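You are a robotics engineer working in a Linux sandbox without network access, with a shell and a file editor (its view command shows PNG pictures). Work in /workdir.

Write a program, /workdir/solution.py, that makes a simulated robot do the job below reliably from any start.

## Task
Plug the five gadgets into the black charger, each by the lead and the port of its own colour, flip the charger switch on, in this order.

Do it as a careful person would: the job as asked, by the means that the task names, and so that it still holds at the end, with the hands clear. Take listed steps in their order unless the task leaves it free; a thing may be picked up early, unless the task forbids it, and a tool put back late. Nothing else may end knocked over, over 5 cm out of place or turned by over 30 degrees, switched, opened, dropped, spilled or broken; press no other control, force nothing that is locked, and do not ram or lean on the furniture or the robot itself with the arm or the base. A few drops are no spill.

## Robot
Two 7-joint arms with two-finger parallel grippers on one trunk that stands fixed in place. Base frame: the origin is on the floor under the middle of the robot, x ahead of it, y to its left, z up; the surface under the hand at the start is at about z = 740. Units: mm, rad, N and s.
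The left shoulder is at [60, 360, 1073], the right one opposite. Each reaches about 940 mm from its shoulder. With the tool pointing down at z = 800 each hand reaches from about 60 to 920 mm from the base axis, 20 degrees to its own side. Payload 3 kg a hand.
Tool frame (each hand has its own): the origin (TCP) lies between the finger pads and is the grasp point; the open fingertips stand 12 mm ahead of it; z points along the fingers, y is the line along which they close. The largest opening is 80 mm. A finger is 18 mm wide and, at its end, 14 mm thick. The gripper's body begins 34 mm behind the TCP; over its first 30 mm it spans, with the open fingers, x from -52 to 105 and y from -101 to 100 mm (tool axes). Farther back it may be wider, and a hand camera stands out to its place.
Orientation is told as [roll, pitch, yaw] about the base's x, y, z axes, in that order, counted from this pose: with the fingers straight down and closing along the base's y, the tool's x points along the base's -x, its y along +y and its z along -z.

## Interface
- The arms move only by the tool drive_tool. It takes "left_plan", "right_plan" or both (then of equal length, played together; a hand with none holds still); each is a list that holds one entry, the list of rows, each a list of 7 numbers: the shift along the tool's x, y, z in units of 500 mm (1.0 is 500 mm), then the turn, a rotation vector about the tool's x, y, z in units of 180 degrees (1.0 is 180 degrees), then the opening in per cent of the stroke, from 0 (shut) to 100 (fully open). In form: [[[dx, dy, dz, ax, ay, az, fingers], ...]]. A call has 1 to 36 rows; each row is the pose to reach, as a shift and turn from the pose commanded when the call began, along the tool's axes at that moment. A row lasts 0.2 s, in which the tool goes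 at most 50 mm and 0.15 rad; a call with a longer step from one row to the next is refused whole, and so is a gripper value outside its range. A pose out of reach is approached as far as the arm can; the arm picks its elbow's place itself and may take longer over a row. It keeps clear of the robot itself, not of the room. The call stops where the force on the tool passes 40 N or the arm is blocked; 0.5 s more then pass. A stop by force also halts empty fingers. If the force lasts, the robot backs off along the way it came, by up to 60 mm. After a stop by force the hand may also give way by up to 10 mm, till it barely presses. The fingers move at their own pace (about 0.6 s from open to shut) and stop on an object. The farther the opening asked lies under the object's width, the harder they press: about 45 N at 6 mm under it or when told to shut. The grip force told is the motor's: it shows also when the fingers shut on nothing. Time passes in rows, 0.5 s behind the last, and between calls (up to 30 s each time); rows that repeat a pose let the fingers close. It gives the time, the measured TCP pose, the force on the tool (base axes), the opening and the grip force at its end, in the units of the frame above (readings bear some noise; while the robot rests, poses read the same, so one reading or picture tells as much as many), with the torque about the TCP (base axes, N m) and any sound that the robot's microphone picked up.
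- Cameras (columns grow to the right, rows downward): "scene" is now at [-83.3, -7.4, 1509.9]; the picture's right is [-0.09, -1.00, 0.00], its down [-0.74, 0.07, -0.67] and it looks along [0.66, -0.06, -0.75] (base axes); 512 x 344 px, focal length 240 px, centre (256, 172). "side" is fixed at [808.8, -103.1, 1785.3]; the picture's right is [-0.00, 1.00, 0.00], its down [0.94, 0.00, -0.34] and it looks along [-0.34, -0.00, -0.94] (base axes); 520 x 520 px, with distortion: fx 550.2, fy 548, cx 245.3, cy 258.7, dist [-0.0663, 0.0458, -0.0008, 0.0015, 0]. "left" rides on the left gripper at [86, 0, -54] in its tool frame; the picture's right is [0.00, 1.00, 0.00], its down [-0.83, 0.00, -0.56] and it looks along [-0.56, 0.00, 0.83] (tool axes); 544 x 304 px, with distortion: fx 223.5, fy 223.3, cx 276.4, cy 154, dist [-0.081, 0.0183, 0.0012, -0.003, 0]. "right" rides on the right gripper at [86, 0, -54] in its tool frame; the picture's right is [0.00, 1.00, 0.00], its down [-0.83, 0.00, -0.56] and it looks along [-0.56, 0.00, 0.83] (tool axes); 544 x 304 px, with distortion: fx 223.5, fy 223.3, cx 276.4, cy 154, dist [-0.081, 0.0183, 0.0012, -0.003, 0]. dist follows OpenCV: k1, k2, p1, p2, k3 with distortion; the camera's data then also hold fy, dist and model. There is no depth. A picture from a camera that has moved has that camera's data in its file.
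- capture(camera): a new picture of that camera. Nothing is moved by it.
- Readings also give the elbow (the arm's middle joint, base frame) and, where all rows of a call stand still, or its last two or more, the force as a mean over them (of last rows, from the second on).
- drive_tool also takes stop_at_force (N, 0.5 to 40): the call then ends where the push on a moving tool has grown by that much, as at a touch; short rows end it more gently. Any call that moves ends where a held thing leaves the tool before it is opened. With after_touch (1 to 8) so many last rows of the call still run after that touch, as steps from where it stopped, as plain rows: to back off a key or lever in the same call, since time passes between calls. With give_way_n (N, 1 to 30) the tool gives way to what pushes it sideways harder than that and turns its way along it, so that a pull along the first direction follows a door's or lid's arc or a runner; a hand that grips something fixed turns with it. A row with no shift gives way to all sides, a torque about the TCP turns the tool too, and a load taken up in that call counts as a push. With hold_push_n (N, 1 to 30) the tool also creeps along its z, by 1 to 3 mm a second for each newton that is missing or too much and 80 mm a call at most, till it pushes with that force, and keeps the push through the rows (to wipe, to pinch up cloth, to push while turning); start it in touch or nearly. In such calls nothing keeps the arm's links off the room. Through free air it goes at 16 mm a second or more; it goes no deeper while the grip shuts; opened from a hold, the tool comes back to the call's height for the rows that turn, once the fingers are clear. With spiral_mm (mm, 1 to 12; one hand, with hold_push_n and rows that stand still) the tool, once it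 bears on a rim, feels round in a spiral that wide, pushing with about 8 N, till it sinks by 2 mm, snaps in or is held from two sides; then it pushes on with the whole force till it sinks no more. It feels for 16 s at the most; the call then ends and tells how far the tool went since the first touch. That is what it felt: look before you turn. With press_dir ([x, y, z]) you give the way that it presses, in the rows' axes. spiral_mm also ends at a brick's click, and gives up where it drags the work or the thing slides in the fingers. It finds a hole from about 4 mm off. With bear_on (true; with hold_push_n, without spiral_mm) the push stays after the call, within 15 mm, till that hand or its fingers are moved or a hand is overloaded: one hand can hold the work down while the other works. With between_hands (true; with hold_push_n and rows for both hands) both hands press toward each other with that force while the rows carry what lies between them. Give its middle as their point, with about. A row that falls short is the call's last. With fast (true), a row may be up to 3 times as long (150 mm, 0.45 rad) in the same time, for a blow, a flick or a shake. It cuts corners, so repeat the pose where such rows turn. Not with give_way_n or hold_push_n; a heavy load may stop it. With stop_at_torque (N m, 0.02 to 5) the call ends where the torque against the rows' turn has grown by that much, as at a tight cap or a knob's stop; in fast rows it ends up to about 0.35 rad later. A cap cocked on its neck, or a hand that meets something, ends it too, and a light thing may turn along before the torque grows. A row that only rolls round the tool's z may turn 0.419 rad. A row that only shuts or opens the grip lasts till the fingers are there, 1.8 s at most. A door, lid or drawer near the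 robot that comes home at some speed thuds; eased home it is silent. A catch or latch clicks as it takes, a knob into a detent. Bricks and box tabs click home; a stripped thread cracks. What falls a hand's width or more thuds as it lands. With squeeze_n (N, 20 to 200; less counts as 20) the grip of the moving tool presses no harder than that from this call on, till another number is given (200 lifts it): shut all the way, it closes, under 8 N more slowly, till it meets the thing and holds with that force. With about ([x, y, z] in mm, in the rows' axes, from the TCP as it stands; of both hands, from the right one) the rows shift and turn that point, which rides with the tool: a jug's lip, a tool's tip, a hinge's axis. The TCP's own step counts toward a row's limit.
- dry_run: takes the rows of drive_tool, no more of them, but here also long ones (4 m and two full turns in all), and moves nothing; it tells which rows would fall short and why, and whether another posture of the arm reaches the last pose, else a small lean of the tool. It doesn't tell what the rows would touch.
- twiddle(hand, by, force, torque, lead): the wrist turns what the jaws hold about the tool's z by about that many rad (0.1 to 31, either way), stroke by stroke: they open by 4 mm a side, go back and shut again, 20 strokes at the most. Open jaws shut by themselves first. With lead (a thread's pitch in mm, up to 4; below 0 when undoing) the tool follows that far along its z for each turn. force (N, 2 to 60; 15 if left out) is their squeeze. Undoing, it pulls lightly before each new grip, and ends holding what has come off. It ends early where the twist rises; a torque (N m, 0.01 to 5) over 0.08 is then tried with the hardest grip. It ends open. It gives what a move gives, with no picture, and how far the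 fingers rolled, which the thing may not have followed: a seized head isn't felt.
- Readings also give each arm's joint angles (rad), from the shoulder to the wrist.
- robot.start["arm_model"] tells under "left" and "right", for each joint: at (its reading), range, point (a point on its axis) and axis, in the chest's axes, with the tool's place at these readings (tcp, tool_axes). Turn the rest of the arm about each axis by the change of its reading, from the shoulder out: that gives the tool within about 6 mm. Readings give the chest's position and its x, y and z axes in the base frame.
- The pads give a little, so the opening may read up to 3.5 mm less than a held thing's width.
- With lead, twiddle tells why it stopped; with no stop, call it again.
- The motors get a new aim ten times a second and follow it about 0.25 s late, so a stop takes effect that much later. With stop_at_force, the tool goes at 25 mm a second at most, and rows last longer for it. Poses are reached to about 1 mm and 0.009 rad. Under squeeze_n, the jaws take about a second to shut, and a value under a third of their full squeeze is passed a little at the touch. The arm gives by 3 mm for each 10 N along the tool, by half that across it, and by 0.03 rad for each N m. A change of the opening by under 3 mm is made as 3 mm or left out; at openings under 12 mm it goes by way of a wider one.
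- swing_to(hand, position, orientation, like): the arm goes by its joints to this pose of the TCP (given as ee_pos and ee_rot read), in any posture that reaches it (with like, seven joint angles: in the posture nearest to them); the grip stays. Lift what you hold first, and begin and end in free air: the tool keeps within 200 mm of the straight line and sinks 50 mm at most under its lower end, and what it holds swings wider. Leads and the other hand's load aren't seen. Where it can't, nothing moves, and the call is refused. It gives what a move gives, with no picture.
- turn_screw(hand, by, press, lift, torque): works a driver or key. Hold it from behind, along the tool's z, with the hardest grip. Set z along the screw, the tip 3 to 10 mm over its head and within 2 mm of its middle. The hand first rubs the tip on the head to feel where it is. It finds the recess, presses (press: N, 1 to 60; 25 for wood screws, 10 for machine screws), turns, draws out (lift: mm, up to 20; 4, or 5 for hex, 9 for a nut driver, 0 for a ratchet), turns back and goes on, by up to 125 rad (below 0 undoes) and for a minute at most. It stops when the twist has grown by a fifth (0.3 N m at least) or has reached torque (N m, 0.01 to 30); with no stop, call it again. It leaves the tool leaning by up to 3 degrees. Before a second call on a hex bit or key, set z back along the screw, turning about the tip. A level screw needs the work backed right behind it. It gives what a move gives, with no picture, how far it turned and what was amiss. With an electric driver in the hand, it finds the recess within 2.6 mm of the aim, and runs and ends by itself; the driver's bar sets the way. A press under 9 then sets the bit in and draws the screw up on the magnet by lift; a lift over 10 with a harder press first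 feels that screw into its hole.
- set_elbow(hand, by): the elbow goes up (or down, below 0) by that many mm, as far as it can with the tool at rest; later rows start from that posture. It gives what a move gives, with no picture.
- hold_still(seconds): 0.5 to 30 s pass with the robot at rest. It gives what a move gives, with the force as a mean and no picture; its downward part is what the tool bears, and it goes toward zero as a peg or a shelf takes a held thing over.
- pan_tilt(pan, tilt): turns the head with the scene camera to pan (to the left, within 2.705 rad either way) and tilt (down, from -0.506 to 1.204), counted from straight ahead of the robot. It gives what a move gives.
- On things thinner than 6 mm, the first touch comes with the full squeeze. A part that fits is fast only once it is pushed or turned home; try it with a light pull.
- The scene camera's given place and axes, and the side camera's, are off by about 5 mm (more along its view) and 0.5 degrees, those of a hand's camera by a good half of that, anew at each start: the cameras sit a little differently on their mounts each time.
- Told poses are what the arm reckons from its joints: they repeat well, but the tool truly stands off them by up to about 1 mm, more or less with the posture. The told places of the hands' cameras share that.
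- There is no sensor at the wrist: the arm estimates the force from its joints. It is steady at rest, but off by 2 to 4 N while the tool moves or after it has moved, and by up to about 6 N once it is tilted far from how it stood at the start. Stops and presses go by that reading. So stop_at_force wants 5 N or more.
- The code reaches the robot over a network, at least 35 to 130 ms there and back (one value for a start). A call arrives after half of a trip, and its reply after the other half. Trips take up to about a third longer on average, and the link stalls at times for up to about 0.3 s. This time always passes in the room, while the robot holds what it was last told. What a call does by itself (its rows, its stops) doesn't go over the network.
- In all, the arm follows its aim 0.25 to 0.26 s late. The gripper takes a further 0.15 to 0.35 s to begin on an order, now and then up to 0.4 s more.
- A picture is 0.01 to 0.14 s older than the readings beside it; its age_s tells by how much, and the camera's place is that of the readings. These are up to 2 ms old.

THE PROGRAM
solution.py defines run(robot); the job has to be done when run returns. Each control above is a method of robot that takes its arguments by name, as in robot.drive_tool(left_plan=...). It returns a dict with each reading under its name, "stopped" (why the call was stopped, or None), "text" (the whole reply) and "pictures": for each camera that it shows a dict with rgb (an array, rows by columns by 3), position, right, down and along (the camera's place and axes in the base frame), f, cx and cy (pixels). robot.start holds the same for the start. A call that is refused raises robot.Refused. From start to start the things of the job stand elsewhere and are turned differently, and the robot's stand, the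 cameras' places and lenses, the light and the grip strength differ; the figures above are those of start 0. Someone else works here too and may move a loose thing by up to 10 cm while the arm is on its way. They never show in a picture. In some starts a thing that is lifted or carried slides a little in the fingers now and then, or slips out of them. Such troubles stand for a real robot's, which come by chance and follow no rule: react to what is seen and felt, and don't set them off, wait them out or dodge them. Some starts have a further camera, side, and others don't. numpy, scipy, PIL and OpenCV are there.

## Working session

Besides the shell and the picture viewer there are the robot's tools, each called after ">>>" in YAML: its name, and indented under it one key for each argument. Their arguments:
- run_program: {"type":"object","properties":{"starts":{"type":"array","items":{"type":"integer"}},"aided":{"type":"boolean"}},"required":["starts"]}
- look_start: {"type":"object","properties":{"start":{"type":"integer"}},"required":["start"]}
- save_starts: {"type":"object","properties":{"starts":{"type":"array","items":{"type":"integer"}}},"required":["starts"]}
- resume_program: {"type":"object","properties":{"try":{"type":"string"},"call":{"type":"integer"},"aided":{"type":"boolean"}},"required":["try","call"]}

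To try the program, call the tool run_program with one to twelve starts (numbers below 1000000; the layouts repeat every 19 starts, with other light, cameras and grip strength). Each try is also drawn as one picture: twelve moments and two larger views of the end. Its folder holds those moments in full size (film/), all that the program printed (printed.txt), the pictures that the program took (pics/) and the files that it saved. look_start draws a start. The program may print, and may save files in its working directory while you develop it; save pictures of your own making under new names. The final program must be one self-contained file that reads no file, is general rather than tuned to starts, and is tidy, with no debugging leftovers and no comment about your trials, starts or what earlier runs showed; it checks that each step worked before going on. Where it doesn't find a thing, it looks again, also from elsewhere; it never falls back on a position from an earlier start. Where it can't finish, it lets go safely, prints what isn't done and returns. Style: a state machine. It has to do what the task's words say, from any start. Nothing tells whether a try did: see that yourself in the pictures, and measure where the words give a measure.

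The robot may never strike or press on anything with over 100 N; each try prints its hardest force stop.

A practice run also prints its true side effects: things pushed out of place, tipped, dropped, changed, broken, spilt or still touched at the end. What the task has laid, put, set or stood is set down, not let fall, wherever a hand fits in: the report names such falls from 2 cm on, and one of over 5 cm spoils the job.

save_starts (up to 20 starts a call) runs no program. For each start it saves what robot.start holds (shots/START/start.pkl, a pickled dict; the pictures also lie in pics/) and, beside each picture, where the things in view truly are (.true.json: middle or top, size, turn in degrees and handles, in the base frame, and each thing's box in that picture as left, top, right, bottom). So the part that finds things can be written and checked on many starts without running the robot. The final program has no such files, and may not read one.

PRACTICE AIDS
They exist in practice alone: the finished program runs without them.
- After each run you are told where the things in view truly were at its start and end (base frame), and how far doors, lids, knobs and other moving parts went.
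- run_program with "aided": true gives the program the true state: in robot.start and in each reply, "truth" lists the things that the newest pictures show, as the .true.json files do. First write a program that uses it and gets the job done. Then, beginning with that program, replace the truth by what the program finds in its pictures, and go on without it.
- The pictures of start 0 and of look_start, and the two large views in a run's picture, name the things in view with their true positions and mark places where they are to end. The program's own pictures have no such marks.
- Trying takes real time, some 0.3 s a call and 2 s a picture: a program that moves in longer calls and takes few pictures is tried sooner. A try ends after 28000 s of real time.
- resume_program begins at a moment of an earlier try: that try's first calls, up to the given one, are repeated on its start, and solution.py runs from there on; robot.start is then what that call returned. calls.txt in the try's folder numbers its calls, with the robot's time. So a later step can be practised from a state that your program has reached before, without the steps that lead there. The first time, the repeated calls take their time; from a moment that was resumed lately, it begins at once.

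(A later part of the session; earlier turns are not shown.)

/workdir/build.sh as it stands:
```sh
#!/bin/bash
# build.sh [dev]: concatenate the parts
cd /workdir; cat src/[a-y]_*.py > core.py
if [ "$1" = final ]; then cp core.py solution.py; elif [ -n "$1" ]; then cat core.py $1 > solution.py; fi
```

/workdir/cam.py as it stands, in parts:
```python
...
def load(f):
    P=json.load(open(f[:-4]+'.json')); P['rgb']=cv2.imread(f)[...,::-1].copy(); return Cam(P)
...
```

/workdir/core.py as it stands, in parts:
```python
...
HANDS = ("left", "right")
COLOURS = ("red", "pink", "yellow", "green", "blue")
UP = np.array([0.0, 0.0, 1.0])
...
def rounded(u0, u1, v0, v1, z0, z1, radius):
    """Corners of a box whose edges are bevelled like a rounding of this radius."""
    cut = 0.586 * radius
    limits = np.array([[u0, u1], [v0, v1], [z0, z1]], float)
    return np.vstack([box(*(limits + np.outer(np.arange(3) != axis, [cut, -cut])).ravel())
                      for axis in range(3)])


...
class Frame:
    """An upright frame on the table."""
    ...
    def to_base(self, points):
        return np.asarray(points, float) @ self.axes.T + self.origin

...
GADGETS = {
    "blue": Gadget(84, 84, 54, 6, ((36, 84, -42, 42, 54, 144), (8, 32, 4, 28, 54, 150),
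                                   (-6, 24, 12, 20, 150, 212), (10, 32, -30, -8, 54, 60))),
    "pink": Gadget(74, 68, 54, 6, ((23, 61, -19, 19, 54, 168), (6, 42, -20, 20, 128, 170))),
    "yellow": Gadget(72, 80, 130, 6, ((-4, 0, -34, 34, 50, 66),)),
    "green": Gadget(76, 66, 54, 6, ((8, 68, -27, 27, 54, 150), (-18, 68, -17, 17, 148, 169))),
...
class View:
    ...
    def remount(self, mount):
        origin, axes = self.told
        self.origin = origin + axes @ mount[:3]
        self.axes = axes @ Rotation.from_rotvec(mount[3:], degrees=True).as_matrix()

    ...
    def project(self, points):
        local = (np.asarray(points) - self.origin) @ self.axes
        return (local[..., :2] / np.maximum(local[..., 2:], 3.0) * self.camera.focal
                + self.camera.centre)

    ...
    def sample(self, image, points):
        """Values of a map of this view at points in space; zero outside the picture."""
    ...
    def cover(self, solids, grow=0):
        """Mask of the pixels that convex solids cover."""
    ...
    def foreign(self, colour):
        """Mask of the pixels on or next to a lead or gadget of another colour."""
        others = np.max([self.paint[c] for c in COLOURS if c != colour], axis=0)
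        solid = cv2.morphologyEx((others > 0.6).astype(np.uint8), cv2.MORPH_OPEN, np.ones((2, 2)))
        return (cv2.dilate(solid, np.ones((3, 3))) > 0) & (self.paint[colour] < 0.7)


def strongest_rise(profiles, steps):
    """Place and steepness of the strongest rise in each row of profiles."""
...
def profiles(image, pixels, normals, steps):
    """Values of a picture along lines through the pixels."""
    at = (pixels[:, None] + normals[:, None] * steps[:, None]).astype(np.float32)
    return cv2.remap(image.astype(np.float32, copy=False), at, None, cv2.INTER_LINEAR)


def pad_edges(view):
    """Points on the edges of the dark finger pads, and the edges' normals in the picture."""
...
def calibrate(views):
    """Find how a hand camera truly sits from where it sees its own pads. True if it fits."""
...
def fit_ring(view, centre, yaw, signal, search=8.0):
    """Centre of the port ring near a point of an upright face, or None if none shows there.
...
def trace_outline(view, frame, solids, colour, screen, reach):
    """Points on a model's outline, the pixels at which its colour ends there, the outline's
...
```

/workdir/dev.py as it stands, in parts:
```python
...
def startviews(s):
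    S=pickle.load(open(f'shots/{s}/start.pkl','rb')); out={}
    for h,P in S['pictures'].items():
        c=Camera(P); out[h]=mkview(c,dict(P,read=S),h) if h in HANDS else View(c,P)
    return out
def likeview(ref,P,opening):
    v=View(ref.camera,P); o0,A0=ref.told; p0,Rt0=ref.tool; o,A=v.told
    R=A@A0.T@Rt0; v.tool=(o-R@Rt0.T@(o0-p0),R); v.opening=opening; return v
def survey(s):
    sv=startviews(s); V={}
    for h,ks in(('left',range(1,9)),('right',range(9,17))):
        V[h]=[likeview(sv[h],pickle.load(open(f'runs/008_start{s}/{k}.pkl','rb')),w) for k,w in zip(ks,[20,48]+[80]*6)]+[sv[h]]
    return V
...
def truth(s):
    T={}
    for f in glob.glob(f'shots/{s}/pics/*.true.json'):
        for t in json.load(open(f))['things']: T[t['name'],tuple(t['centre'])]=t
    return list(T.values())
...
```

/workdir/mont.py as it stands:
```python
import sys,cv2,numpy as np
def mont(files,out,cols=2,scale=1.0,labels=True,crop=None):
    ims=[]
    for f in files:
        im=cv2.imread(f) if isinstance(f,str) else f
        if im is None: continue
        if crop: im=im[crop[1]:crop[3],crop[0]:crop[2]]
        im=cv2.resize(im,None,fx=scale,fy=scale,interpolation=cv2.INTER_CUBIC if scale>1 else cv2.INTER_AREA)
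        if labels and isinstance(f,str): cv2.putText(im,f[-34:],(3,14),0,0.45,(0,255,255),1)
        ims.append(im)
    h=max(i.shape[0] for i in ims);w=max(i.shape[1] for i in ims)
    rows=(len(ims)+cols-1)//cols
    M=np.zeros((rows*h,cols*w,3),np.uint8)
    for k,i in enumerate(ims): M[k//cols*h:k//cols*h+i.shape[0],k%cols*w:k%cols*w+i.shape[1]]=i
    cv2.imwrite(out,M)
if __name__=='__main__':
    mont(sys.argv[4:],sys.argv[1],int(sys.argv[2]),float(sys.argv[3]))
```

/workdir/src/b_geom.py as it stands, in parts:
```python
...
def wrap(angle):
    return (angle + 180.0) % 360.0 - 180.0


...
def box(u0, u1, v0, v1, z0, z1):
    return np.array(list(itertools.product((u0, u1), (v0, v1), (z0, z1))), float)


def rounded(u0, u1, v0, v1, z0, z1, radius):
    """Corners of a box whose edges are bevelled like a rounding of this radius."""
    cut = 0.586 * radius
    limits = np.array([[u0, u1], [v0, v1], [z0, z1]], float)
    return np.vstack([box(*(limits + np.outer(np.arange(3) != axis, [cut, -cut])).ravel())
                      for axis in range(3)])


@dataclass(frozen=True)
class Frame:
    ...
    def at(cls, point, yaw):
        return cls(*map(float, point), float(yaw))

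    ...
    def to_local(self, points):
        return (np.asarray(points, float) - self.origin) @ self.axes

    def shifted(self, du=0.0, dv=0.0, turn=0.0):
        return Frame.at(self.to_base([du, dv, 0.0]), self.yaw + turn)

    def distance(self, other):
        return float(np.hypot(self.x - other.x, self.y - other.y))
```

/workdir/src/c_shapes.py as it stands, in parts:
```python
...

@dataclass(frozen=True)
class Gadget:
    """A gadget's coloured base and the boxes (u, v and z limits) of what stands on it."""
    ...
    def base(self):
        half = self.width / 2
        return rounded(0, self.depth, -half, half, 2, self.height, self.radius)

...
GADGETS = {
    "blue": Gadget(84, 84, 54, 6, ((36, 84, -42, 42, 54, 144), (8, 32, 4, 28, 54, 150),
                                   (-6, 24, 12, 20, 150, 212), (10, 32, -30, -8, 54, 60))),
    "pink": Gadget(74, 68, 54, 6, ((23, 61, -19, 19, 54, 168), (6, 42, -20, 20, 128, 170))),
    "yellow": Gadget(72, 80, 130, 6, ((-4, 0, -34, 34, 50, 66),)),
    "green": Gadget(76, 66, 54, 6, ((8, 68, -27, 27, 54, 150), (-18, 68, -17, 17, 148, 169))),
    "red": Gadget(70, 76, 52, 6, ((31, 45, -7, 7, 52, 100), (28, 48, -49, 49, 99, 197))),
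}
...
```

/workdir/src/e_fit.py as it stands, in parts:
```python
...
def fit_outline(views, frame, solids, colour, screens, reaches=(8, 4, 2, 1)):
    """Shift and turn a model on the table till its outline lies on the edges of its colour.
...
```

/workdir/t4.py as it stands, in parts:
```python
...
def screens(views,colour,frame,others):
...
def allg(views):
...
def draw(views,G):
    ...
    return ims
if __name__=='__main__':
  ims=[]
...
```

View /workdir/v/a.png

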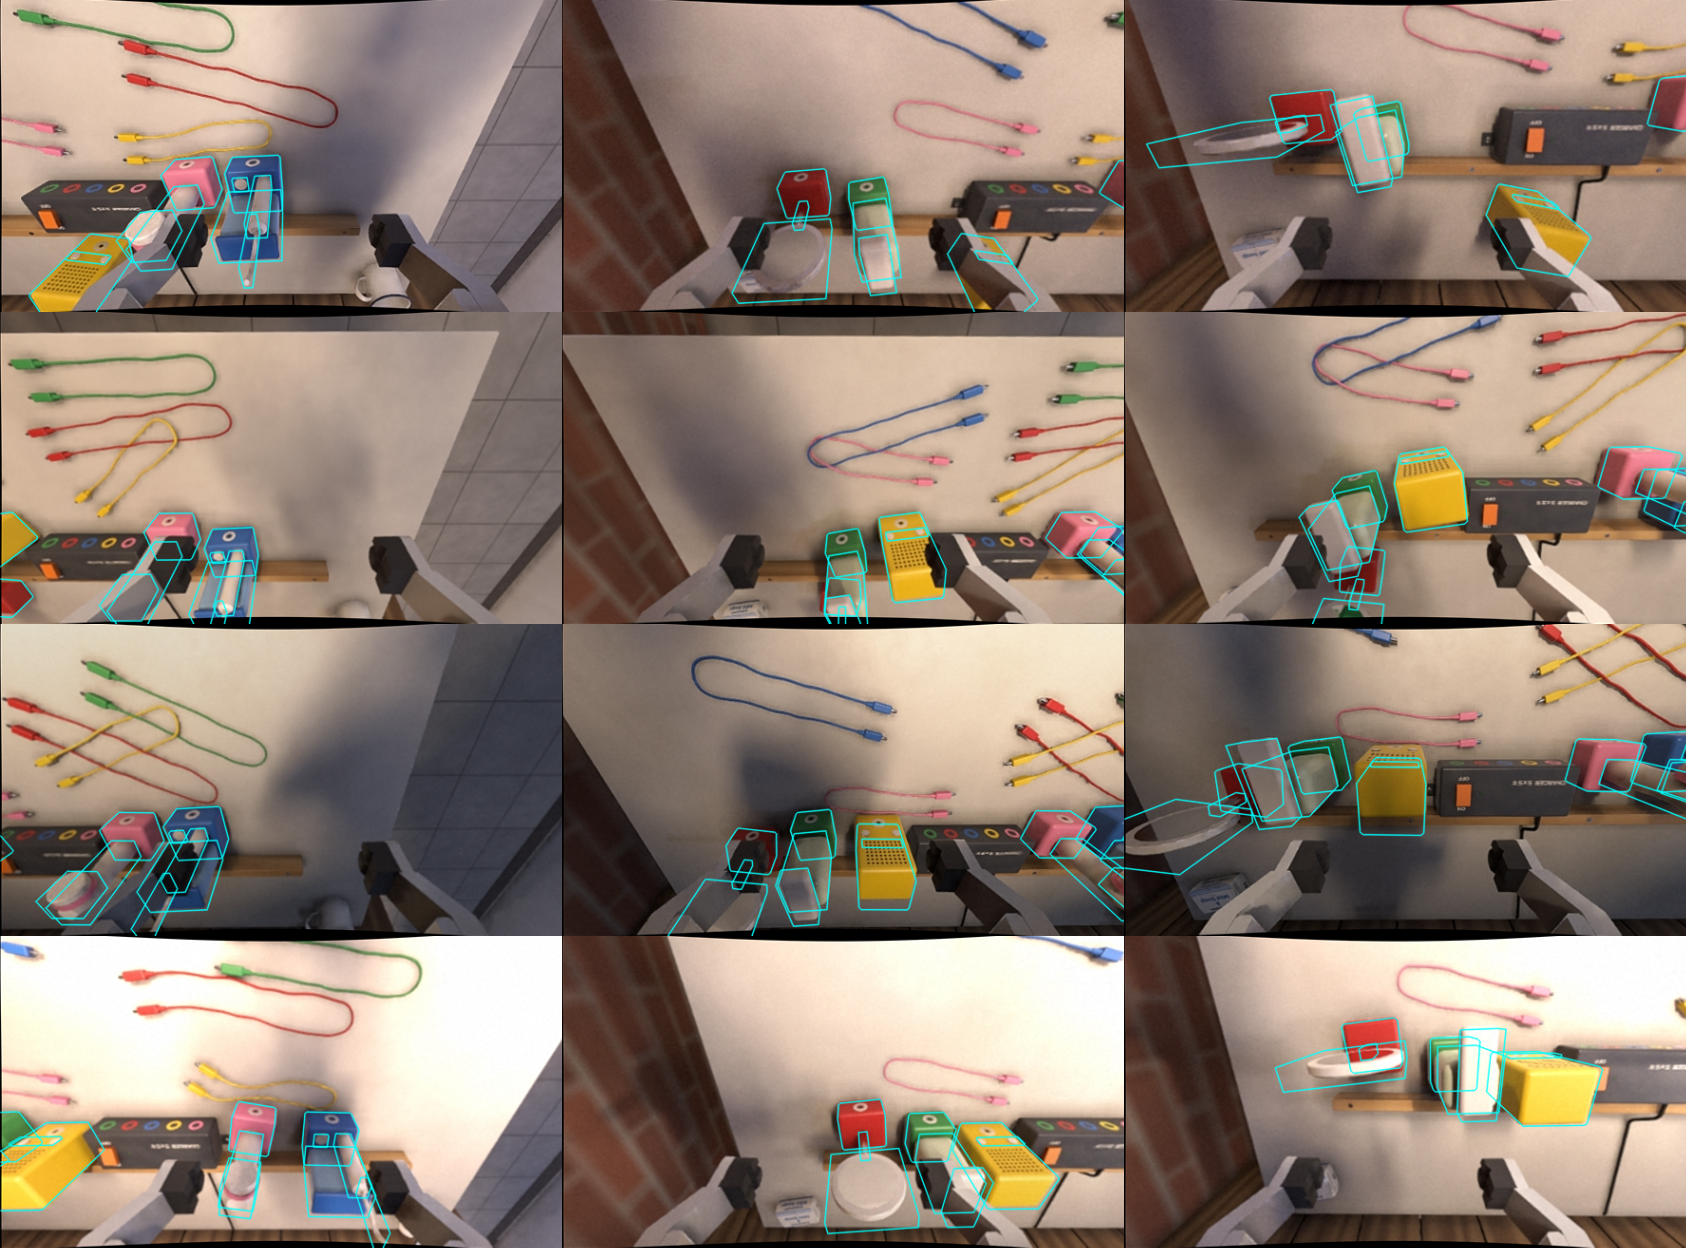

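```bash
cd /workdir && cat > t5.py <<'E'
from dev import *
from t4 import *
from scipy.sparse import lil_matrix
def runviews(run,s,h):
    sv=startviews(s); out=[]
    for f in sorted(glob.glob(f'{run}/pics/*_{h}.png')):
        if '000_' in f: continue
        J=json.load(open(f[:-4]+'.json')); J['rgb']=cv2.imread(f)[...,::-1].copy(); out.append(likeview(sv[h],J,80))
    return out+[sv[h]]
def find_pads(v):
    P,n=pad_edges(v); px=v.project(P); st=np.arange(-4,4.1,.5)
    o,g=strongest_rise(profiles(np.sqrt(v.rgb.mean(2)),px,n,st),st); return P,px+n*o[:,None],n,g>.15
sets=[]
for s in (0,3,7,28,31):
    V=survey(s) if s else {h:runviews('runs/003_start0',0,h) for h in HANDS}
    for h in HANDS:
        print(s,h,calibrate(V[h][:3] if s else V[h][-4:]),V[h][0].camera.mount)
        for v in V[h]: v.remount(v.camera.mount)
    views=V['left']+V['right']; G,info=allg(views)
    sw=[t for t in truth(s) if 'switch' in t['name']][0]['centre']
    sets.append((s,V,G,sw,{h:[(v,*find_pads(v)) for v in (V[h][:3] if s else V[h][-4:])] for h in HANDS}))
dims=np.array([[GADGETS[c].depth,GADGETS[c].width,2,GADGETS[c].height,28,0] for c in COLOURS],float)
x=np.r_[dims.ravel(),42.7,70,767.5,38,np.concatenate([np.r_[V['left'][0].camera.mount,V['right'][0].camera.mount,np.concatenate([[G[c].x,G[c].y,G[c].yaw,0] for c in COLOURS])] for s,V,G,sw,_ in sets])]
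for it in range(3):
    obs=[]; D0=x[:30].reshape(5,6).copy()
    for i,(s,V,G,sw,pads) in enumerate(sets):
        y=x[34+32*i:66+32*i]; o=[]; r=[]
        for j,h in enumerate(HANDS):
            for v in V[h]: v.remount(y[6*j:6*j+6])
        views=V['left']+V['right']
        for k,c in enumerate(COLOURS):
            f=G[c]=Frame(y[12+4*k],y[13+4*k],740,y[14+4*k]); d=D0[k]
            base=rounded(0,d[0],-d[1]/2,d[1]/2,d[2],d[3],GADGETS[c].radius)
            for v,sc in zip(views,screens(views,c,f,G)):
                t=trace_outline(v,f,[base],c,sc,3-it)
                if t: o.append((v,k,t))
                p=fit_ring(v,f.to_base([0,0,d[4]]),f.yaw,v.rgb.min(2),5)
                if p is not None: r.append((v,k,v.project(p)))
        for k in range(5):
            for v in views:
                p=fit_ring(v,np.array([sw[0]-42.7,sw[1]+70+(k-2)*38,767.5]),0,v.rgb.max(2))
                if p is not None: r.append((v,5+k,v.project(p)))
        obs.append((o,r))
    def parts(x,show=False):
        D=x[:30].reshape(5,6); out=[]
        for i,(s,V,G,sw,pads) in enumerate(sets):
            y=x[34+32*i:66+32*i]; e=[y[15::4]*2]
            for j,h in enumerate(HANDS):
                m=y[6*j:6*j+6]; e.append(m/np.array([2,2,4,.3,.3,.3])*.5)
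                for v in V[h]: v.remount(m)
                for v,P,px,n,g in pads[h]: e.append(np.sum((v.project(P)-px)*n,1)[g])
            F=[Frame(y[12+4*k],y[13+4*k],740,y[14+4*k]) for k in range(5)]; st={}
            for v,k,(P,px,n,g) in obs[i][0]:
                d,d0=D[k],D0[k]; Q=np.column_stack([P[:,0]*d[0]/d0[0],P[:,1]*d[1]/d0[1],d[2]+(P[:,2]-d0[2])*(d[3]-d[2])/(d0[3]-d0[2])])
                e.append(.5*(np.sum((v.project(F[k].to_base(Q))-px)*n,1)+y[15+4*k])[g]); st.setdefault(k,[]).append(e[-1]*2)
            rs={}
            for v,k,px in obs[i][1]:
                X=F[k].to_base([0,D[k][5],D[k][4]]) if k<5 else np.array([sw[0]-x[30],sw[1]+x[31]+(k-7)*x[33],x[32]])
                e.append(2*(v.project(X)-px)); rs.setdefault(min(k,5),[]).append(e[-1]/2)
            if show: print(s,y[3:6],y[9:12],'in',[round(float(np.mean(abs(np.concatenate(st[k]))<1.2)),2) for k in st],'grow',y[15::4],'yaw',y[14::4],'ring',[(len(rs[k]),round(float(np.median(np.abs(rs[k]))),2)) for k in sorted(rs)])
            out.append(np.concatenate(e))
        return out
    p=parts(x); S=lil_matrix((sum(map(len,p)),len(x))); S[:,:34]=1; r=0
    for i,q in enumerate(p): S[r:r+len(q),34+32*i:66+32*i]=1; r+=len(q)
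    x=least_squares(lambda x:np.concatenate(parts(x)),x,loss='cauchy',f_scale=.6,jac_sparsity=S,x_scale='jac',max_nfev=12,tr_options=dict(atol=1e-10,btol=1e-10)).x
    parts(x,it==2); print(x[:30].reshape(5,6),x[30:34]) if it else 0
pickle.dump(x,open('x5.pkl','wb'))
ims=[]
for s,V,G,sw,_ in sets[:1]: ims+=draw(V['left'][:8]+V['right'][:7],G)
mont(ims,'v/a.png',3,0.95)
E
time python3 t5.py
```

```text
0 left True [ 2.16 -0.86  2.71  0.    0.01  0.22]
0 right True [-0.63 -3.84 -4.03  0.   -0.02  0.02]
3 left True [-1.96  3.57  0.15 -0.01 -0.    0.05]
3 right True [-0.77  0.11 -1.83 -0.   -0.02 -0.14]
7 left True [ 0.6   1.79  6.15 -0.01 -0.03 -0.11]
7 right True [ 1.31 -2.17 -1.07  0.    0.03  0.27]
28 left True [ 4.04  1.82 -0.59  0.    0.1   0.23]
28 right True [-0.87  0.66 -2.15  0.01  0.03  0.33]
31 left True [ 0.86 -2.01 -0.45  0.    0.   -0.15]
31 right True [ 3.89 -1.44 -3.84  0.    0.01 -0.08]
[[    77.95     77.8      -0.24     44.56 -48769.42  -4003.98]
 [    75.62     70.54      1.55     48.29     27.91     -0.6 ]
 [    68.98     83.15      0.64    127.85     27.32     -0.65]
 [    74.54     70.22     -0.36     48.97     26.52     -0.56]
 [    88.31     82.54      0.29     49.81     27.48     -0.29]] [ 43.41  70.28 767.67  38.04]
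0 [0.09 0.06 0.3 ] [-0.28  0.01 -0.01] in [0.82, 0.69, 0.75, 0.95, 0.95] grow [ 0.01 -0.27  0.39 -0.9  -1.28] yaw [-5.45  4.49  0.2  14.13  5.15] ring [(4, 0.19), (8, 0.17), (5, 0.55), (5, 0.28), (24, 0.16)]
3 [ 0.25 -0.    0.08] [ 0.21 -0.02 -0.21] in [0.96, 0.86, 0.9, 0.94, 1.0] grow [ 0.02 -0.51  0.19 -0.27 -1.03] yaw [  5.9    5.06 -12.47  10.47   3.84] ring [(10, 0.19), (11, 0.2), (6, 0.55), (8, 0.24), (51, 0.16)]
7 [ 0.04 -0.23 -0.03] [0.07 0.36 0.08] in [0.98, 0.89, 0.89, 1.0, 1.0] grow [-0.1  -0.41  0.16 -0.44 -1.16] yaw [-6.15  1.25 11.29 13.13  4.7 ] ring [(10, 0.24), (6, 0.07), (4, 0.19), (7, 0.16), (49, 0.22)]
28 [-0.07  0.6   0.13] [-0.22  0.21  0.19] in [0.95, 0.74, 0.91, 0.95, 0.95] grow [-0.03 -0.24  0.18 -0.27 -1.25] yaw [ 1.3  -1.29  0.19  5.46  3.88] ring [(12, 0.3), (7, 0.23), (5, 0.15), (12, 0.27), (44, 0.22)]
31 [-0.1   0.03  0.01] [-0.27  0.27 -0.23] in [0.93, 0.83, 0.79, 0.97, 0.98] grow [-0.02 -0.33 -0.05 -0.9  -1.74] yaw [  6.92 -10.75   1.86   3.89  -1.87] ring [(6, 0.33), (10, 0.16), (8, 0.25), (3, 0.15), (51, 0.25)]
[[    78.31     77.84     -0.28     44.39 -48769.42  -4003.98]
 [    75.74     70.64      1.5      48.18     27.87     -0.52]
 [    68.94     83.15      0.66    127.86     27.35     -0.6 ]
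 [    74.6      70.29     -0.35     48.93     26.46     -0.55]
 [    88.22     82.72      0.3      49.71     27.53     -0.2 ]] [ 43.41  70.28 767.68  38.03]
real	1m20.091s
user	1m22.440s
sys	0m1.390s
```

View /workdir/v/a.png

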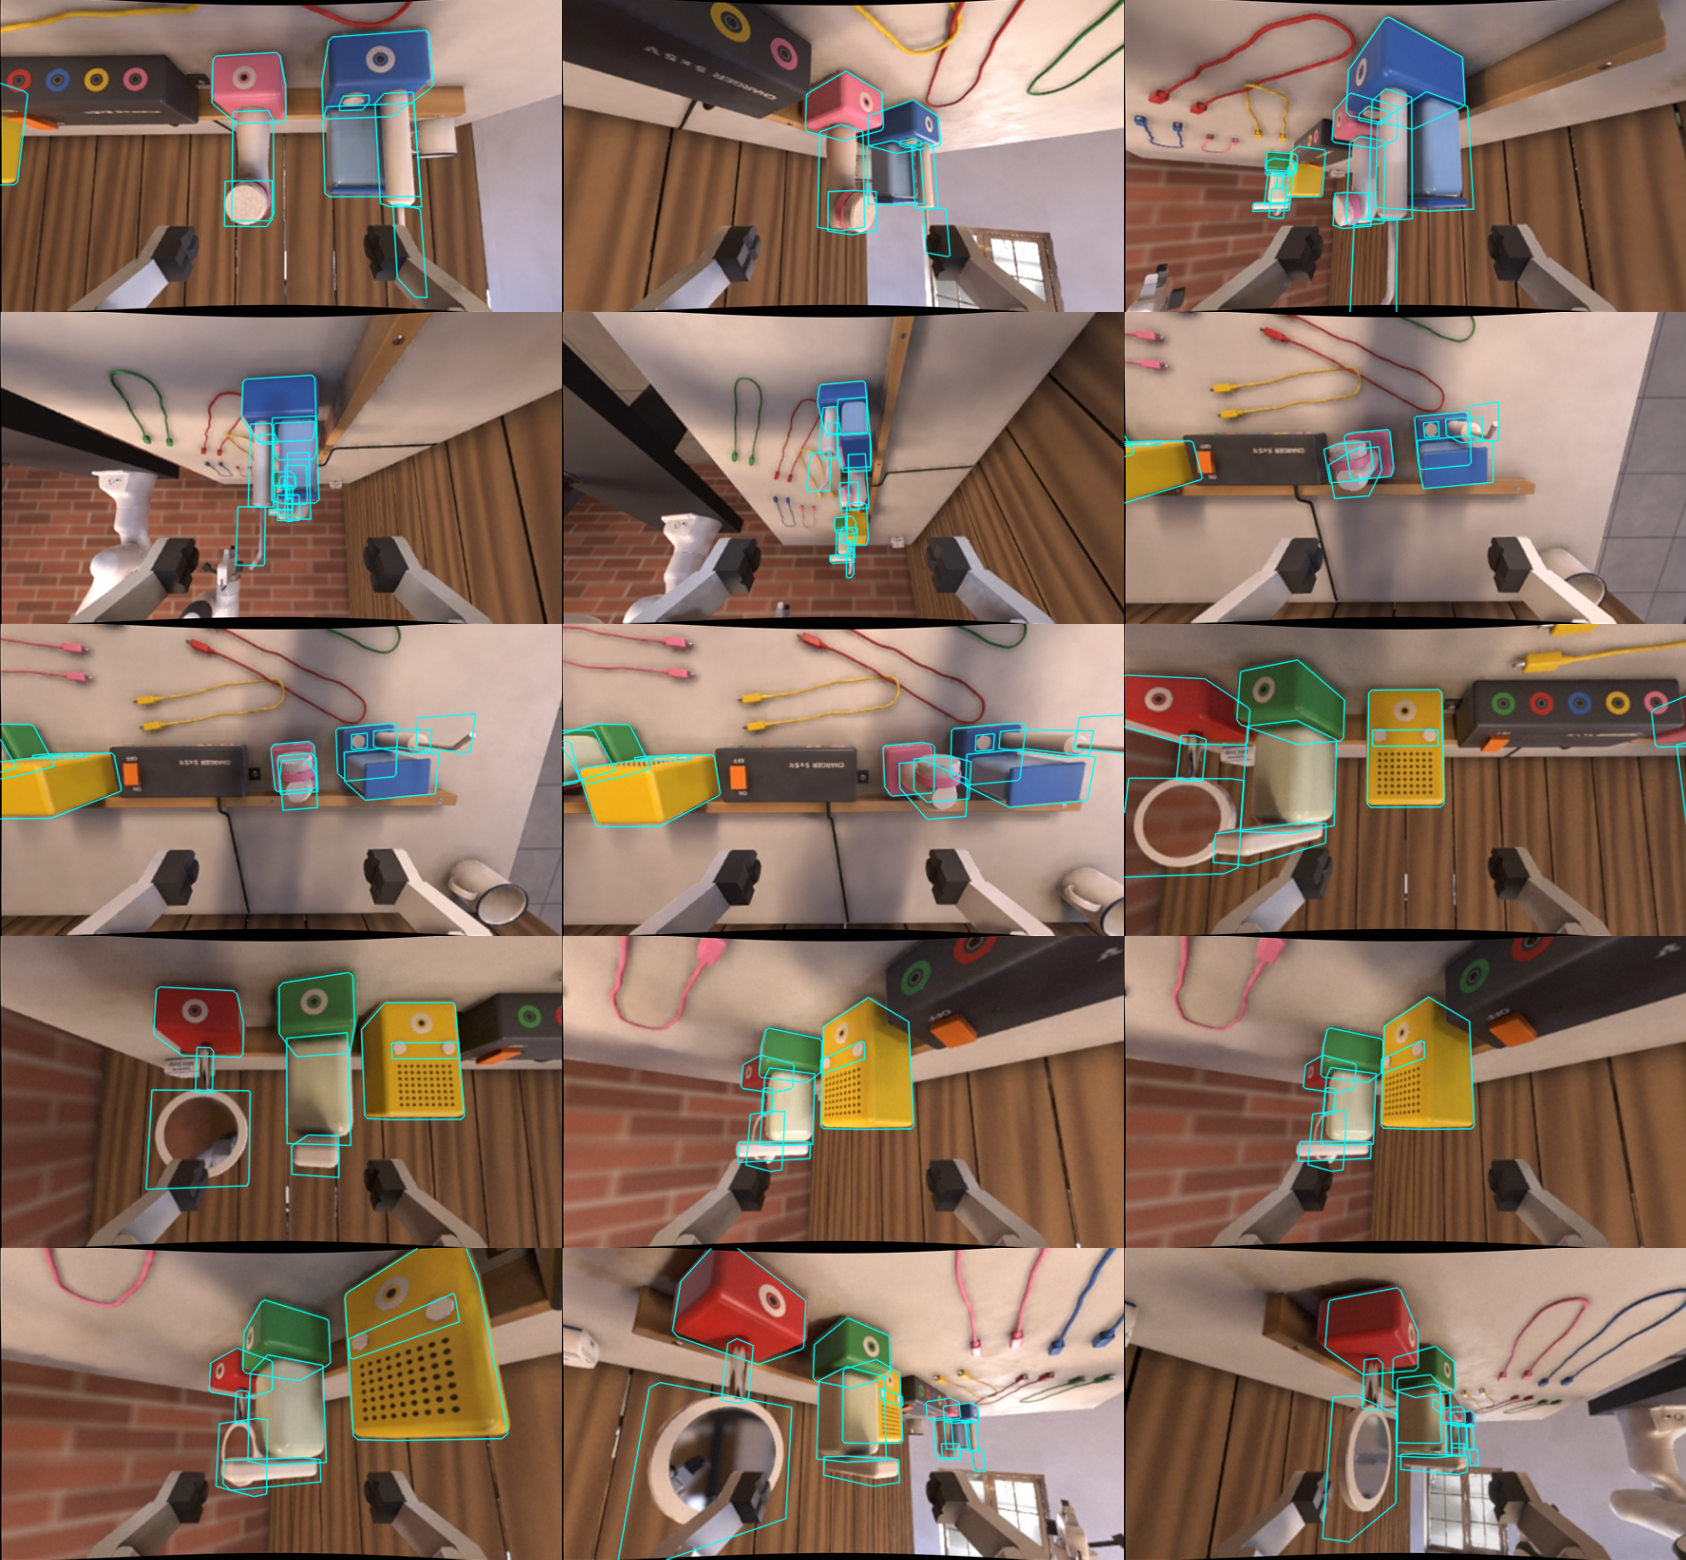

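```bash
cd /workdir && python3 - <<'E'
s=open('src/b_geom.py').read()
a=s.index('def rounded'); b=s.index('@dataclass')
s=s[:a]+'''def rounded(u0, u1, v0, v1, z0, z1, radius):
    """Points on the corners of a box with rounded edges."""
    core = box(u0 + radius, u1 - radius, v0 + radius, v1 - radius, z0 + radius, z1 - radius)
    ways = box(0, 1, 0, 1, 0, 1)[1:]
    ways /= np.linalg.norm(ways, axis=1, keepdims=True)
    return (core[:, None] + radius * box(-1, 1, -1, 1, -1, 1)[:, None] * ways).reshape(-1, 3)


'''+s[b:]
open('src/b_geom.py','w').write(s)
s=open('src/c_shapes.py').read()
s=s.replace('Gadget(84, 84, 54, 6','Gadget(88, 83, 50, 6').replace('Gadget(74, 68, 54, 6','Gadget(76, 70, 48, 6').replace('Gadget(72, 80, 130, 6','Gadget(70, 83, 128, 6').replace('Gadget(76, 66, 54, 6','Gadget(75, 70, 49, 6').replace('Gadget(70, 76, 52, 6','Gadget(78, 78, 46, 6').replace('half, 2, self.height','half, 0, self.height')
open('src/c_shapes.py','w').write(s)
s=open('t5.py').read()
s=s.replace("GADGETS[c].width,2,GADGETS[c].height,28,0]","GADGETS[c].width,6,GADGETS[c].height,28,0]")
s=s.replace("rounded(0,d[0],-d[1]/2,d[1]/2,d[2],d[3],GADGETS[c].radius)","rounded(0,d[0],-d[1]/2,d[1]/2,0,d[3],d[2])")
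a=s.index("d,d0=D[k],D0[k]; Q="); b=s.index("\n",a)
s=s[:a]+"d,d0=D[k],D0[k]; h0=d0[[0,1,3]]/2; h1=d[[0,1,3]]/2; Sg=np.clip((P-h0*[1,0,1])/(h0-d0[2]),-1,1); Q=h1*[1,0,1]+Sg*(h1-d[2])+(P-h0*[1,0,1]-Sg*(h0-d0[2]))*d[2]/d0[2]"+s[b:]
s=s.replace("F[k].to_base([0,D[k][5],D[k][4]])","F[k].to_base([D[k][5],0,D[k][4]])").replace("f.to_base([0,0,d[4]]),f.yaw,v.rgb.min(2),5","f.to_base([d[5],0,d[4]]),f.yaw,v.rgb.min(2),7")
s=s.replace("e=[y[15::4]*2]","e=[y[15::4]*2,(D[:,4]-28)*.05,D[:,5]*.05]")
s=s.replace("print(s,h,calibrate(V[h][:3] if s else V[h][-4:]),V[h][0].camera.mount)","calibrate(V[h][:3] if s else V[h][-4:])").replace("if it else 0","if it==2 else 0")
open('t5.py','w').write(s)
E
./build.sh; time python3 t5.py
```

```text
0 [0.1  0.06 0.3 ] [-0.28  0.02 -0.01] in [0.81, 0.7, 0.83, 0.92, 0.96] grow [ 0.01 -0.2   0.31 -0.56 -1.08] yaw [-5.64  4.47  0.2  14.38  5.28] ring [(6, 0.19), (4, 0.24), (8, 0.27), (5, 0.3), (5, 0.37), (25, 0.2)]
3 [ 0.24 -0.01  0.09] [ 0.22 -0.03 -0.2 ] in [0.95, 0.88, 0.87, 0.94, 1.0] grow [ 0.07 -0.56  0.19 -0.05 -0.59] yaw [  5.75   5.79 -12.44  10.57   4.18] ring [(2, 0.25), (10, 0.08), (11, 0.2), (7, 0.24), (8, 0.11), (54, 0.18)]
7 [ 0.04 -0.23 -0.04] [0.08 0.36 0.08] in [0.99, 0.88, 0.91, 0.99, 0.98] grow [-0.05 -0.47  0.16 -0.09 -0.91] yaw [-6.99  1.76 11.57 13.08  4.98] ring [(2, 0.06), (10, 0.18), (7, 0.09), (5, 0.08), (9, 0.12), (50, 0.22)]
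28 [-0.07  0.62  0.12] [-0.21  0.2   0.2 ] in [0.94, 0.75, 0.89, 0.93, 0.89] grow [ 0.01 -0.39  0.19  0.04 -0.89] yaw [ 0.36 -0.38  0.32  5.46  3.94] ring [(2, 0.15), (12, 0.24), (7, 0.23), (5, 0.17), (12, 0.17), (44, 0.23)]
31 [-0.09  0.02 -0.01] [-0.28  0.25 -0.24] in [0.94, 0.88, 0.82, 0.95, 0.98] grow [-0.02 -0.43 -0.04 -0.52 -1.48] yaw [  6.63 -10.66   1.98   4.01  -1.59] ring [(4, 0.17), (6, 0.38), (10, 0.23), (8, 0.16), (4, 0.11), (51, 0.23)]
[[ 78.64  78.51   5.4   44.73  27.51  -1.36]
 [ 77.93  72.9    8.06  49.16  28.13   0.48]
 [ 70.78  84.85   7.4  128.54  27.77   0.2 ]
 [ 74.46  70.18   5.19  48.81  27.54  -1.38]
 [ 88.68  83.04   6.39  50.18  28.02  -0.61]] [ 43.4   70.29 767.62  38.03]
real	1m27.637s
user	1m30.352s
sys	0m1.069s
```

```bash
cd /workdir && cat > src/c_shapes.py <<'E'


# --------------------------------------------------------------------------- shapes

PORT_HEIGHT = 27.8
RING = (6.1, 12.0)                   # inner and outer radius of a port's ring
PAD = (9.5, -5.5, 9.4, 8.75)         # a pad's front, rear, depth and half width

SOCKETS = np.arange(-2, 3) * 38.0    # v of the charger's ports
SWITCH = np.array([43.4, -70.3, 60.0])
CHARGER = ((0, 76, -101, 101, 0, 55), (28, 58, -81, -60, 55, 63), (25, 51, -117, 117, 0, 8))
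BATTEN = (75.0, 94.0, 37.0)          # its front and back in the charger's frame, and its height

PLUG_HALF, PLUG_AXIS, PIN = 14.0, 6.0, 9.0
PLUG_BODY = rounded(-PLUG_HALF, PLUG_HALF, -6, 6, 0, 12, 2.0)
PLUG_TAIL = np.vstack([box(-14, -14, -3.5, 3.5, 2.5, 9.5), box(-25, -25, -2.5, 2.5, 3.5, 8.5)])


@dataclass(frozen=True)
class Gadget:
    """A gadget's coloured base and the boxes (u, v and z limits) of what stands on it."""
    depth: float
    width: float
    height: float
    upper: tuple = ()

    @cached_property
    def base(self):
        return rounded(*self.boxes[0], 6.3)

    @cached_property
    def boxes(self):
        return ((0, self.depth, -self.width / 2, self.width / 2, 0, self.height),) + self.upper


GADGETS = {
    "blue": Gadget(88, 83, 50, ((38, 86, -40, 40, 50, 144), (10, 34, 4, 28, 50, 150),
                                (-6, 26, 12, 20, 150, 212), (12, 34, -30, -8, 50, 57))),
    "pink": Gadget(77, 72, 49, ((23, 63, -19, 19, 49, 168), (7, 42, -20, 20, 128, 170))),
    "yellow": Gadget(70.5, 84, 128, ((-4, 0, -34, 34, 50, 66),)),
    "green": Gadget(75, 70, 49, ((8, 68, -27, 27, 49, 150), (-18, 68, -17, 17, 148, 169))),
    "red": Gadget(78, 78, 45, ((33, 47, -7, 7, 45, 100), (30, 50, -49, 49, 99, 197))),
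}


def finger_solids(opening):
    solids = []
    for side in (-1, 1):
        def slab(half, near, far, z):
            return box(-half, half, side * (opening / 2 + near), side * (opening / 2 + far), z, z)
        solids += [np.vstack([slab(9, 0, 14, 10), slab(9, 0, 15, -6)]),
                   np.vstack([slab(9, 7, 17, -5), slab(11, 17, 28, -34)])]
    return solids
E
cat >> src/b_geom.py <<'E'


def grid(*axes):
    """Every combination of the values along the axes, as points."""
    return np.stack(np.meshgrid(*axes, indexing="ij"), axis=-1).astype(float)
E
cat >> src/e_fit.py <<'E'


def find_charger(views, table):
    """The charger's frame: roughly from its orange switch, then from the rings of its ports."""
    points = grid(np.arange(400, 1050, 3), np.arange(-600, 600, 3), [table + SWITCH[2]])[:, :, 0]
    votes = 0
    for view in views:
        orange = view.sample(view.paint["orange"] * view.clear, points)
        grey = view.rgb.max(axis=2)
        dark = view.sample((grey < 0.62 * np.median(grey[view.clear])) & view.clear, points)
        votes = votes + cv2.blur(orange, (7, 5)) * cv2.blur(dark, (19, 19))
    switch = points.reshape(-1, 3)[np.argmax(votes)]
    rough = Frame.at(switch - SWITCH, 0)
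    seen = [(view, v, view.project(centre)) for view in views for v in SOCKETS
            if (centre := fit_ring(view, rough.to_base([0, v, PORT_HEIGHT]), 0,
                                   view.rgb.max(axis=2), 10)) is not None]
    if len({v for _, v, _ in seen}) < 2 or len({view for view, _, _ in seen}) < 2:
        return None

    def misfit(step):
        frame = rough.shifted(*step)
        return np.concatenate([view.project(frame.to_base([0, v, PORT_HEIGHT])) - pixel
                               for view, v, pixel in seen] + [step * [0.1, 0.1, 0.5]])

    return rough.shifted(*least_squares(misfit, np.zeros(3), loss="soft_l1").x)


def oriented_template():
    """Points around a plug, and weights that tell where its colour should and shouldn't be."""
    length = np.linspace(-11, 11, 7)
    parts = ((length, (-3.5, 0, 3.5), 1.0), (length, (-11, 11), -0.7),
             ((20, 24, 28), (-4, 0, 4), -0.5), ((-17, -20, -23, -26), (0,), 0.3),
             ((-22, -27), (-8, 8), -0.2))
    points = [grid(u, v, [PLUG_AXIS]).reshape(-1, 3) for u, v, _ in parts]
    weights = [np.full(len(p), part[2] / len(p)) for p, part in zip(points, parts)]
    return np.vstack(points), np.concatenate(weights)


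def find_plugs(view, colour, screen, centre, radius):
    """Plugs of a colour that lie within a radius of a point of the table, as (score, frame)."""
    reach = np.arange(-radius, radius, 1.5)
    points = centre + grid(reach, reach, [PLUG_AXIS])[:, :, 0]
    sight = points - view.origin
    steep = np.linalg.norm(sight[..., :2], axis=2) < -1.5 * sight[..., 2]
    paint = view.paint[colour] * ~screen
    thick = cv2.blur(view.sample(paint, points) * steep, (7, 7))
    thick -= cv2.blur(thick, (31, 31))
    paint = np.where(view.foreign(colour) | screen, np.maximum(paint, 0.4), paint)
    template, weights = oriented_template()
    offsets = grid(np.arange(-12, 13, 2), (-2, 0, 2), [0]).reshape(-1, 1, 3)
    found = []
    for _ in range(6):
        row, column = np.unravel_index(np.argmax(thick), thick.shape)
        if thick[row, column] < 0.35:
            break
        cv2.circle(thick, (int(column), int(row)), 9, 0, -1)
        frames = [Frame.at(points[row, column] - PLUG_AXIS * UP, yaw) for yaw in range(0, 360, 8)]
        scores = view.sample(paint, [f.to_base(template + offsets) for f in frames]) @ weights
        turn, shift = np.unravel_index(np.argmax(scores), scores.shape)
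        if scores[turn, shift] < 0.55:
            continue
        frame, confirmed = fit_outline(
            [view], frames[turn].shifted(*offsets[shift, 0, :2]), [PLUG_BODY, PLUG_TAIL], colour,
            [screen | view.foreign(colour)], (2, 1, 0.5))
        found.append((scores[turn, shift] * confirmed, replace(frame, yaw=wrap(frame.yaw))))
    return distinct(found)


def distinct(plugs):
    """The best of the (score, frame) pairs that lie at each place, the best first."""
    kept = []
    for score, frame in sorted(plugs, key=lambda plug: -plug[0]):
        if all(frame.distance(other) > 11 and (abs(other.to_local(frame.origin)[1]) > 8
                                               or frame.distance(other) > 30)
               for _, other in kept):
            kept.append((score, frame))
    return kept
E
./build.sh; cat > t6.py <<'E'
from dev import *
from t4 import *
def trueplugs(s):
    T=truth(s); out={}
    for c in COLOURS:
        lead=[t for t in T if t['name']==c+' lead']; out[c]=[]
        for t in T:
            if t['name']==c+' plug':
                p=np.array(t['centre']); C=np.array(lead[0]['corners']); q=C[np.argmin(np.linalg.norm(C-p,axis=1))]
                out[c].append(Frame(p[0],p[1],740,np.degrees(np.arctan2(*(p-q)[1::-1]))))
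    return out
if __name__=='__main__':
 for s in (3,7,28,31):
    V=survey(s)
    for h in HANDS:
        calibrate(V[h][:3])
        for v in V[h]: v.remount(v.camera.mount)
    views=[V[h][k] for h in HANDS for k in (3,4,5)]
    G,_=allg(views); t=time.time(); ch=find_charger(views,740); sw=[t for t in truth(s) if 'switch' in t['name']][0]['centre']
    print(s,'charger',ch.to_base(SWITCH)-sw,round(ch.yaw,2),round(time.time()-t,2)); TP=trueplugs(s); t=time.time()
    for c in COLOURS:
        L=[]
        for v in [V[h][k] for h in HANDS for k in (2,5)]:
            sc=v.cover([f.to_base(box(*b)) for g,f in G.items() for b in GADGETS[g].boxes]+[ch.to_base(box(*b)) for b in CHARGER],2)|~v.clear
            for q,f in find_plugs(v,c,sc,np.array([550,0,740.]),600):
                g=min(TP[c],key=f.distance); L.append((TP[c].index(g),round(q,2),*np.round(g.to_local(f.origin)[:2]).astype(int).tolist(),round(wrap(f.yaw-g.yaw))))
        print('  ',c,sorted(L))
    print(time.time()-t)
E
python3 t6.py | sed 's/np.float64//g; s/[()]//g'
```

```text
3 charger [ 1.2  -0.43  3.  ] 0.03 0.3
   red [0, 0.27, -266, 4, 157, 0, 1.11, -6, 1, -1, 0, 1.25, 0, 1, 1, 1, 0.23, -278, -5, -140, 1, 1.0, -6, 1, -2, 1, 1.17, -2, 1, -2, 1, 1.24, -1, 0, -1, 1, 1.28, 0, 1, -1]
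   pink [0, 1.14, -1, -2, 1, 0, 1.25, 0, -1, 0, 0, 1.26, 0, -1, 0, 1, 1.22, -1, -1, 0, 1, 1.24, 0, -1, 1, 1, 1.28, 0, -1, 1]
   yellow [0, 0.39, -212, 12, -158, 0, 1.12, -4, 1, 1, 0, 1.22, -1, 1, -1, 0, 1.26, 0, 0, -1, 1, 0.32, -36, 3, 175, 1, 1.13, -3, 1, 0, 1, 1.2, 0, 0, -1, 1, 1.21, 0, 1, -1]
   green [0, 1.05, -3, 1, -2, 0, 1.26, 1, 2, 0, 1, 1.01, -3, 1, -4, 1, 1.22, 2, 1, -2]
   blue [0, 1.03, -3, -2, -2, 0, 1.12, 0, -1, 0, 1, 1.11, -2, -2, -4, 1, 1.11, 0, -1, -2, 1, 1.14, 0, -2, -3, 1, 1.16, -1, -2, -3]
1.5342931747436523
7 charger [ 0.53 -0.48  3.  ] -0.21 0.32
   red [0, 0.3, -23, 4, 167, 0, 1.26, 1, 0, 1, 0, 1.29, -2, 1, 1, 0, 1.29, 1, 0, 1, 1, 1.25, -2, 1, -1, 1, 1.25, 2, 0, 0, 1, 1.26, 1, 0, 0]
   pink [0, 1.12, 3, -1, -1, 0, 1.21, -1, -1, 0, 0, 1.23, -1, -1, 1, 0, 1.25, -1, 0, -1, 1, 0.23, -191, 29, -45, 1, 0.38, -173, 34, 140, 1, 0.45, -184, 42, 131, 1, 1.13, 2, 0, -2, 1, 1.19, -3, 0, -1, 1, 1.24, -2, -1, -1, 1, 1.28, -2, -1, 0]
   yellow [0, 1.28, 2, -1, -1, 0, 1.29, 1, 0, -1, 1, 0.26, -207, -17, -160, 1, 1.25, 2, 0, 1, 1, 1.26, 1, 1, 1]
   green [0, 1.06, -2, 1, -1, 0, 1.23, -1, 1, -1, 1, 1.08, -2, 1, 0, 1, 1.21, 1, 0, -1, 1, 1.24, -1, 1, -1, 1, 1.29, 1, 0, -1]
   blue [0, 0.81, -4, -2, -2, 0, 1.12, -2, 0, -1, 0, 1.24, -2, 0, 1, 0, 1.24, -1, 1, 0, 1, 0.87, 8, -2, -1, 1, 1.17, -1, 0, 0, 1, 1.22, -2, 0, 0, 1, 1.23, -1, 1, -1]
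1.75303053855896
28 charger [-0.99 -2.37  3.  ] -0.04 0.32
   red [0, 1.2, 4, 1, 2, 0, 1.22, 0, -1, 2, 0, 1.27, 0, 0, 0, 0, 1.29, 2, -1, 2, 1, 0.85, 0, 0, -1, 1, 1.26, 4, 2, 0, 1, 1.27, 1, -1, 0, 1, 1.28, 2, 0, 0]
   pink [0, 0.28, -194, 13, 99, 0, 0.9, -7, -1, 1, 0, 1.11, -4, 0, -2, 0, 1.24, -1, 0, -3, 0, 1.29, 0, 1, -2, 1, 1.04, -9, -1, -4, 1, 1.05, -5, 1, 1, 1, 1.06, -1, 1, 1, 1, 1.2, -1, 1, -1]
   yellow [0, 0.56, 305, -1, -173, 0, 1.24, 3, -2, -2, 0, 1.24, 5, -1, -3, 0, 1.25, 1, -1, -2, 1, 0.28, -212, -16, -158, 1, 0.34, -215, -31, -108, 1, 0.36, -205, -17, -161, 1, 1.28, 1, -1, 2, 1, 1.28, 3, -1, 1]
   green [0, 1.03, 3, 1, 0, 0, 1.09, -2, 0, -3, 1, 1.06, 1, 0, -1, 1, 1.12, -2, 0, -3, 1, 1.12, 3, 1, 0, 1, 1.18, -1, -1, -1]
   blue [0, 1.0, -9, 1, 1, 0, 1.07, -2, 0, 0, 0, 1.24, -3, 1, 0, 1, 0.97, -3, 1, 0, 1, 1.21, -2, 0, 0, 1, 1.25, -3, 2, 0]
1.7257702350616455
31 charger [-0.64 -0.7   3.  ] 0.1 0.32
   red [0, 0.59, 7, -2, -2, 0, 1.16, 2, -1, -2, 1, 0.6, 6, -2, 0, 1, 0.76, -2, 0, 1, 1, 1.21, 0, -1, 2, 1, 1.21, 1, 0, 0]
   pink [0, 0.29, -193, -5, -158, 0, 1.06, -1, 0, 1, 0, 1.25, -1, 1, 1, 1, 1.07, -1, 2, -1, 1, 1.15, -1, 0, -3, 1, 1.28, 0, 1, -1]
   yellow [0, 0.52, 0, 2, 1, 0, 0.63, 4, 3, 0, 0, 1.09, 0, 0, 1, 0, 1.25, 1, 0, 2, 1, 0.64, -1, 1, 2, 1, 0.66, 1, 2, 0, 1, 1.17, 0, 0, 2, 1, 1.27, 1, 0, 2]
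   green [0, 0.7, 2, -1, 0, 1, 0.95, 1, -1, 0]
   blue [0, 0.65, -3, 2, -1, 0, 0.66, -5, 0, -3, 1, 0.7, -5, 0, 2, 1, 0.78, -3, 2, 2]
1.359809398651123
```

```bash
cd /workdir && cat runs/004_start0/printed.txt | cut -c1-210 | head -24; python3 - <<'E'
from dev import *
zs=set();ch=[];st=[]
for s in range(39):
    zs|={t['centre'][2] for t in truth(s) if 'plug' in t['name']}|{t['centre'][2] for t in truth(s) if 'switch' in t['name']}
    S=pickle.load(open(f'shots/{s}/start.pkl','rb')); ch.append(np.r_[S['chest position'],np.ravel(S['chest axes'])]); st.append(np.r_[S['left_ee_pos'],S['left_ee_rot'],S['right_ee_pos'],S['right_ee_rot']])
print(zs,np.ptp(ch,axis=0)); print(np.min(st,0),np.max(st,0))
E
```

```text
t=1.6 right n=5 at [ 519.1 -330.3  900. ] err [-0.9 -0.3  0. ] aerr [ 0.002  0.003 -0.   ] F [-1.6, 1.1, 1.4] M [0.1, -0.32, 0.05] w 80.0 gf 0.1 stop None pics [] wall 1.0
t=5.4 left n=16 at [513.5  -1.5 815.4] err [-0.1  0.2 -0.6] aerr [-0.003  0.003 -0.001] F [-1.6, -0.3, 0.9] M [0.07, -0.2, 0.16] w 28.2 gf 0.1 stop None pics [] wall 2.5
cap left 1 0.7
t=6.5 left n=2 at [513.3  -0.9 765.4] err [-0.3  0.8 -0.6] aerr [-0.004  0.003  0.002] F [-1.3, -0.6, -0.4] M [0.05, -0.2, 0.01] w 28.2 gf 0.0 stop None pics [] wall 0.7
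cap left 2 0.4
t=8.2 left n=1 at [513.1  -2.3 754.7] err [-0.5 -0.6  2.7] aerr [-0.003  0.003  0.003] F [-1.5, 0.5, 0.3] M [0.03, -0.3, 0.18] w 28.2 gf 0.1 stop stopped in row 1 (left hand): the force on the tool changed by a
t: 8.2
left_ee_pos: [513.1, -2.3, 754.7]
left_ee_rot: [-0.002, -0.44, -1.933]
left_contact_force: [-1.5, 0.5, 0.3]
left_moment: [0.03, -0.3, 0.18]
left_grip_width: 28.2
left_grasp_force: 0.1
left_joint angles: [0.302, 0.681, 0.33, 2.08, 0.627, 0.393, -1.96]
left_elbow: [300.1, 257.1, 1269.0]
right_ee_pos: [520.0, -330.3, 900.0]
right_ee_rot: [0.0, 0.001, 0.0]
right_contact_force: [-0.1, 0.0, 0.7]
right_moment: [0.15, -0.16, 0.07]
right_grip_width: 80.0
right_grasp_force: 0.1
right_joint angles: [0.045, 0.042, 0.019, 2.527, -0.002, 0.572, 0.066]
right_elbow: [155.9, -354.1, 1385.0]
left joints allow a turn about the tool's z of: [2.793, -4.363]
{746.0, 747.0, 797.0} [0.5 0.6 0.4 0.  0.  0.  0.  0.  0.  0.  0.  0. ]
[ 404.8    68.4  1051.1    -0.     -0.     -0.    462.4  -376.   1050.6    -0.     -0.     -0.01] [ 644.4   407.1  1159.2     0.      0.      0.01  664.   -122.9  1152.3     0.      0.      0.  ]
```

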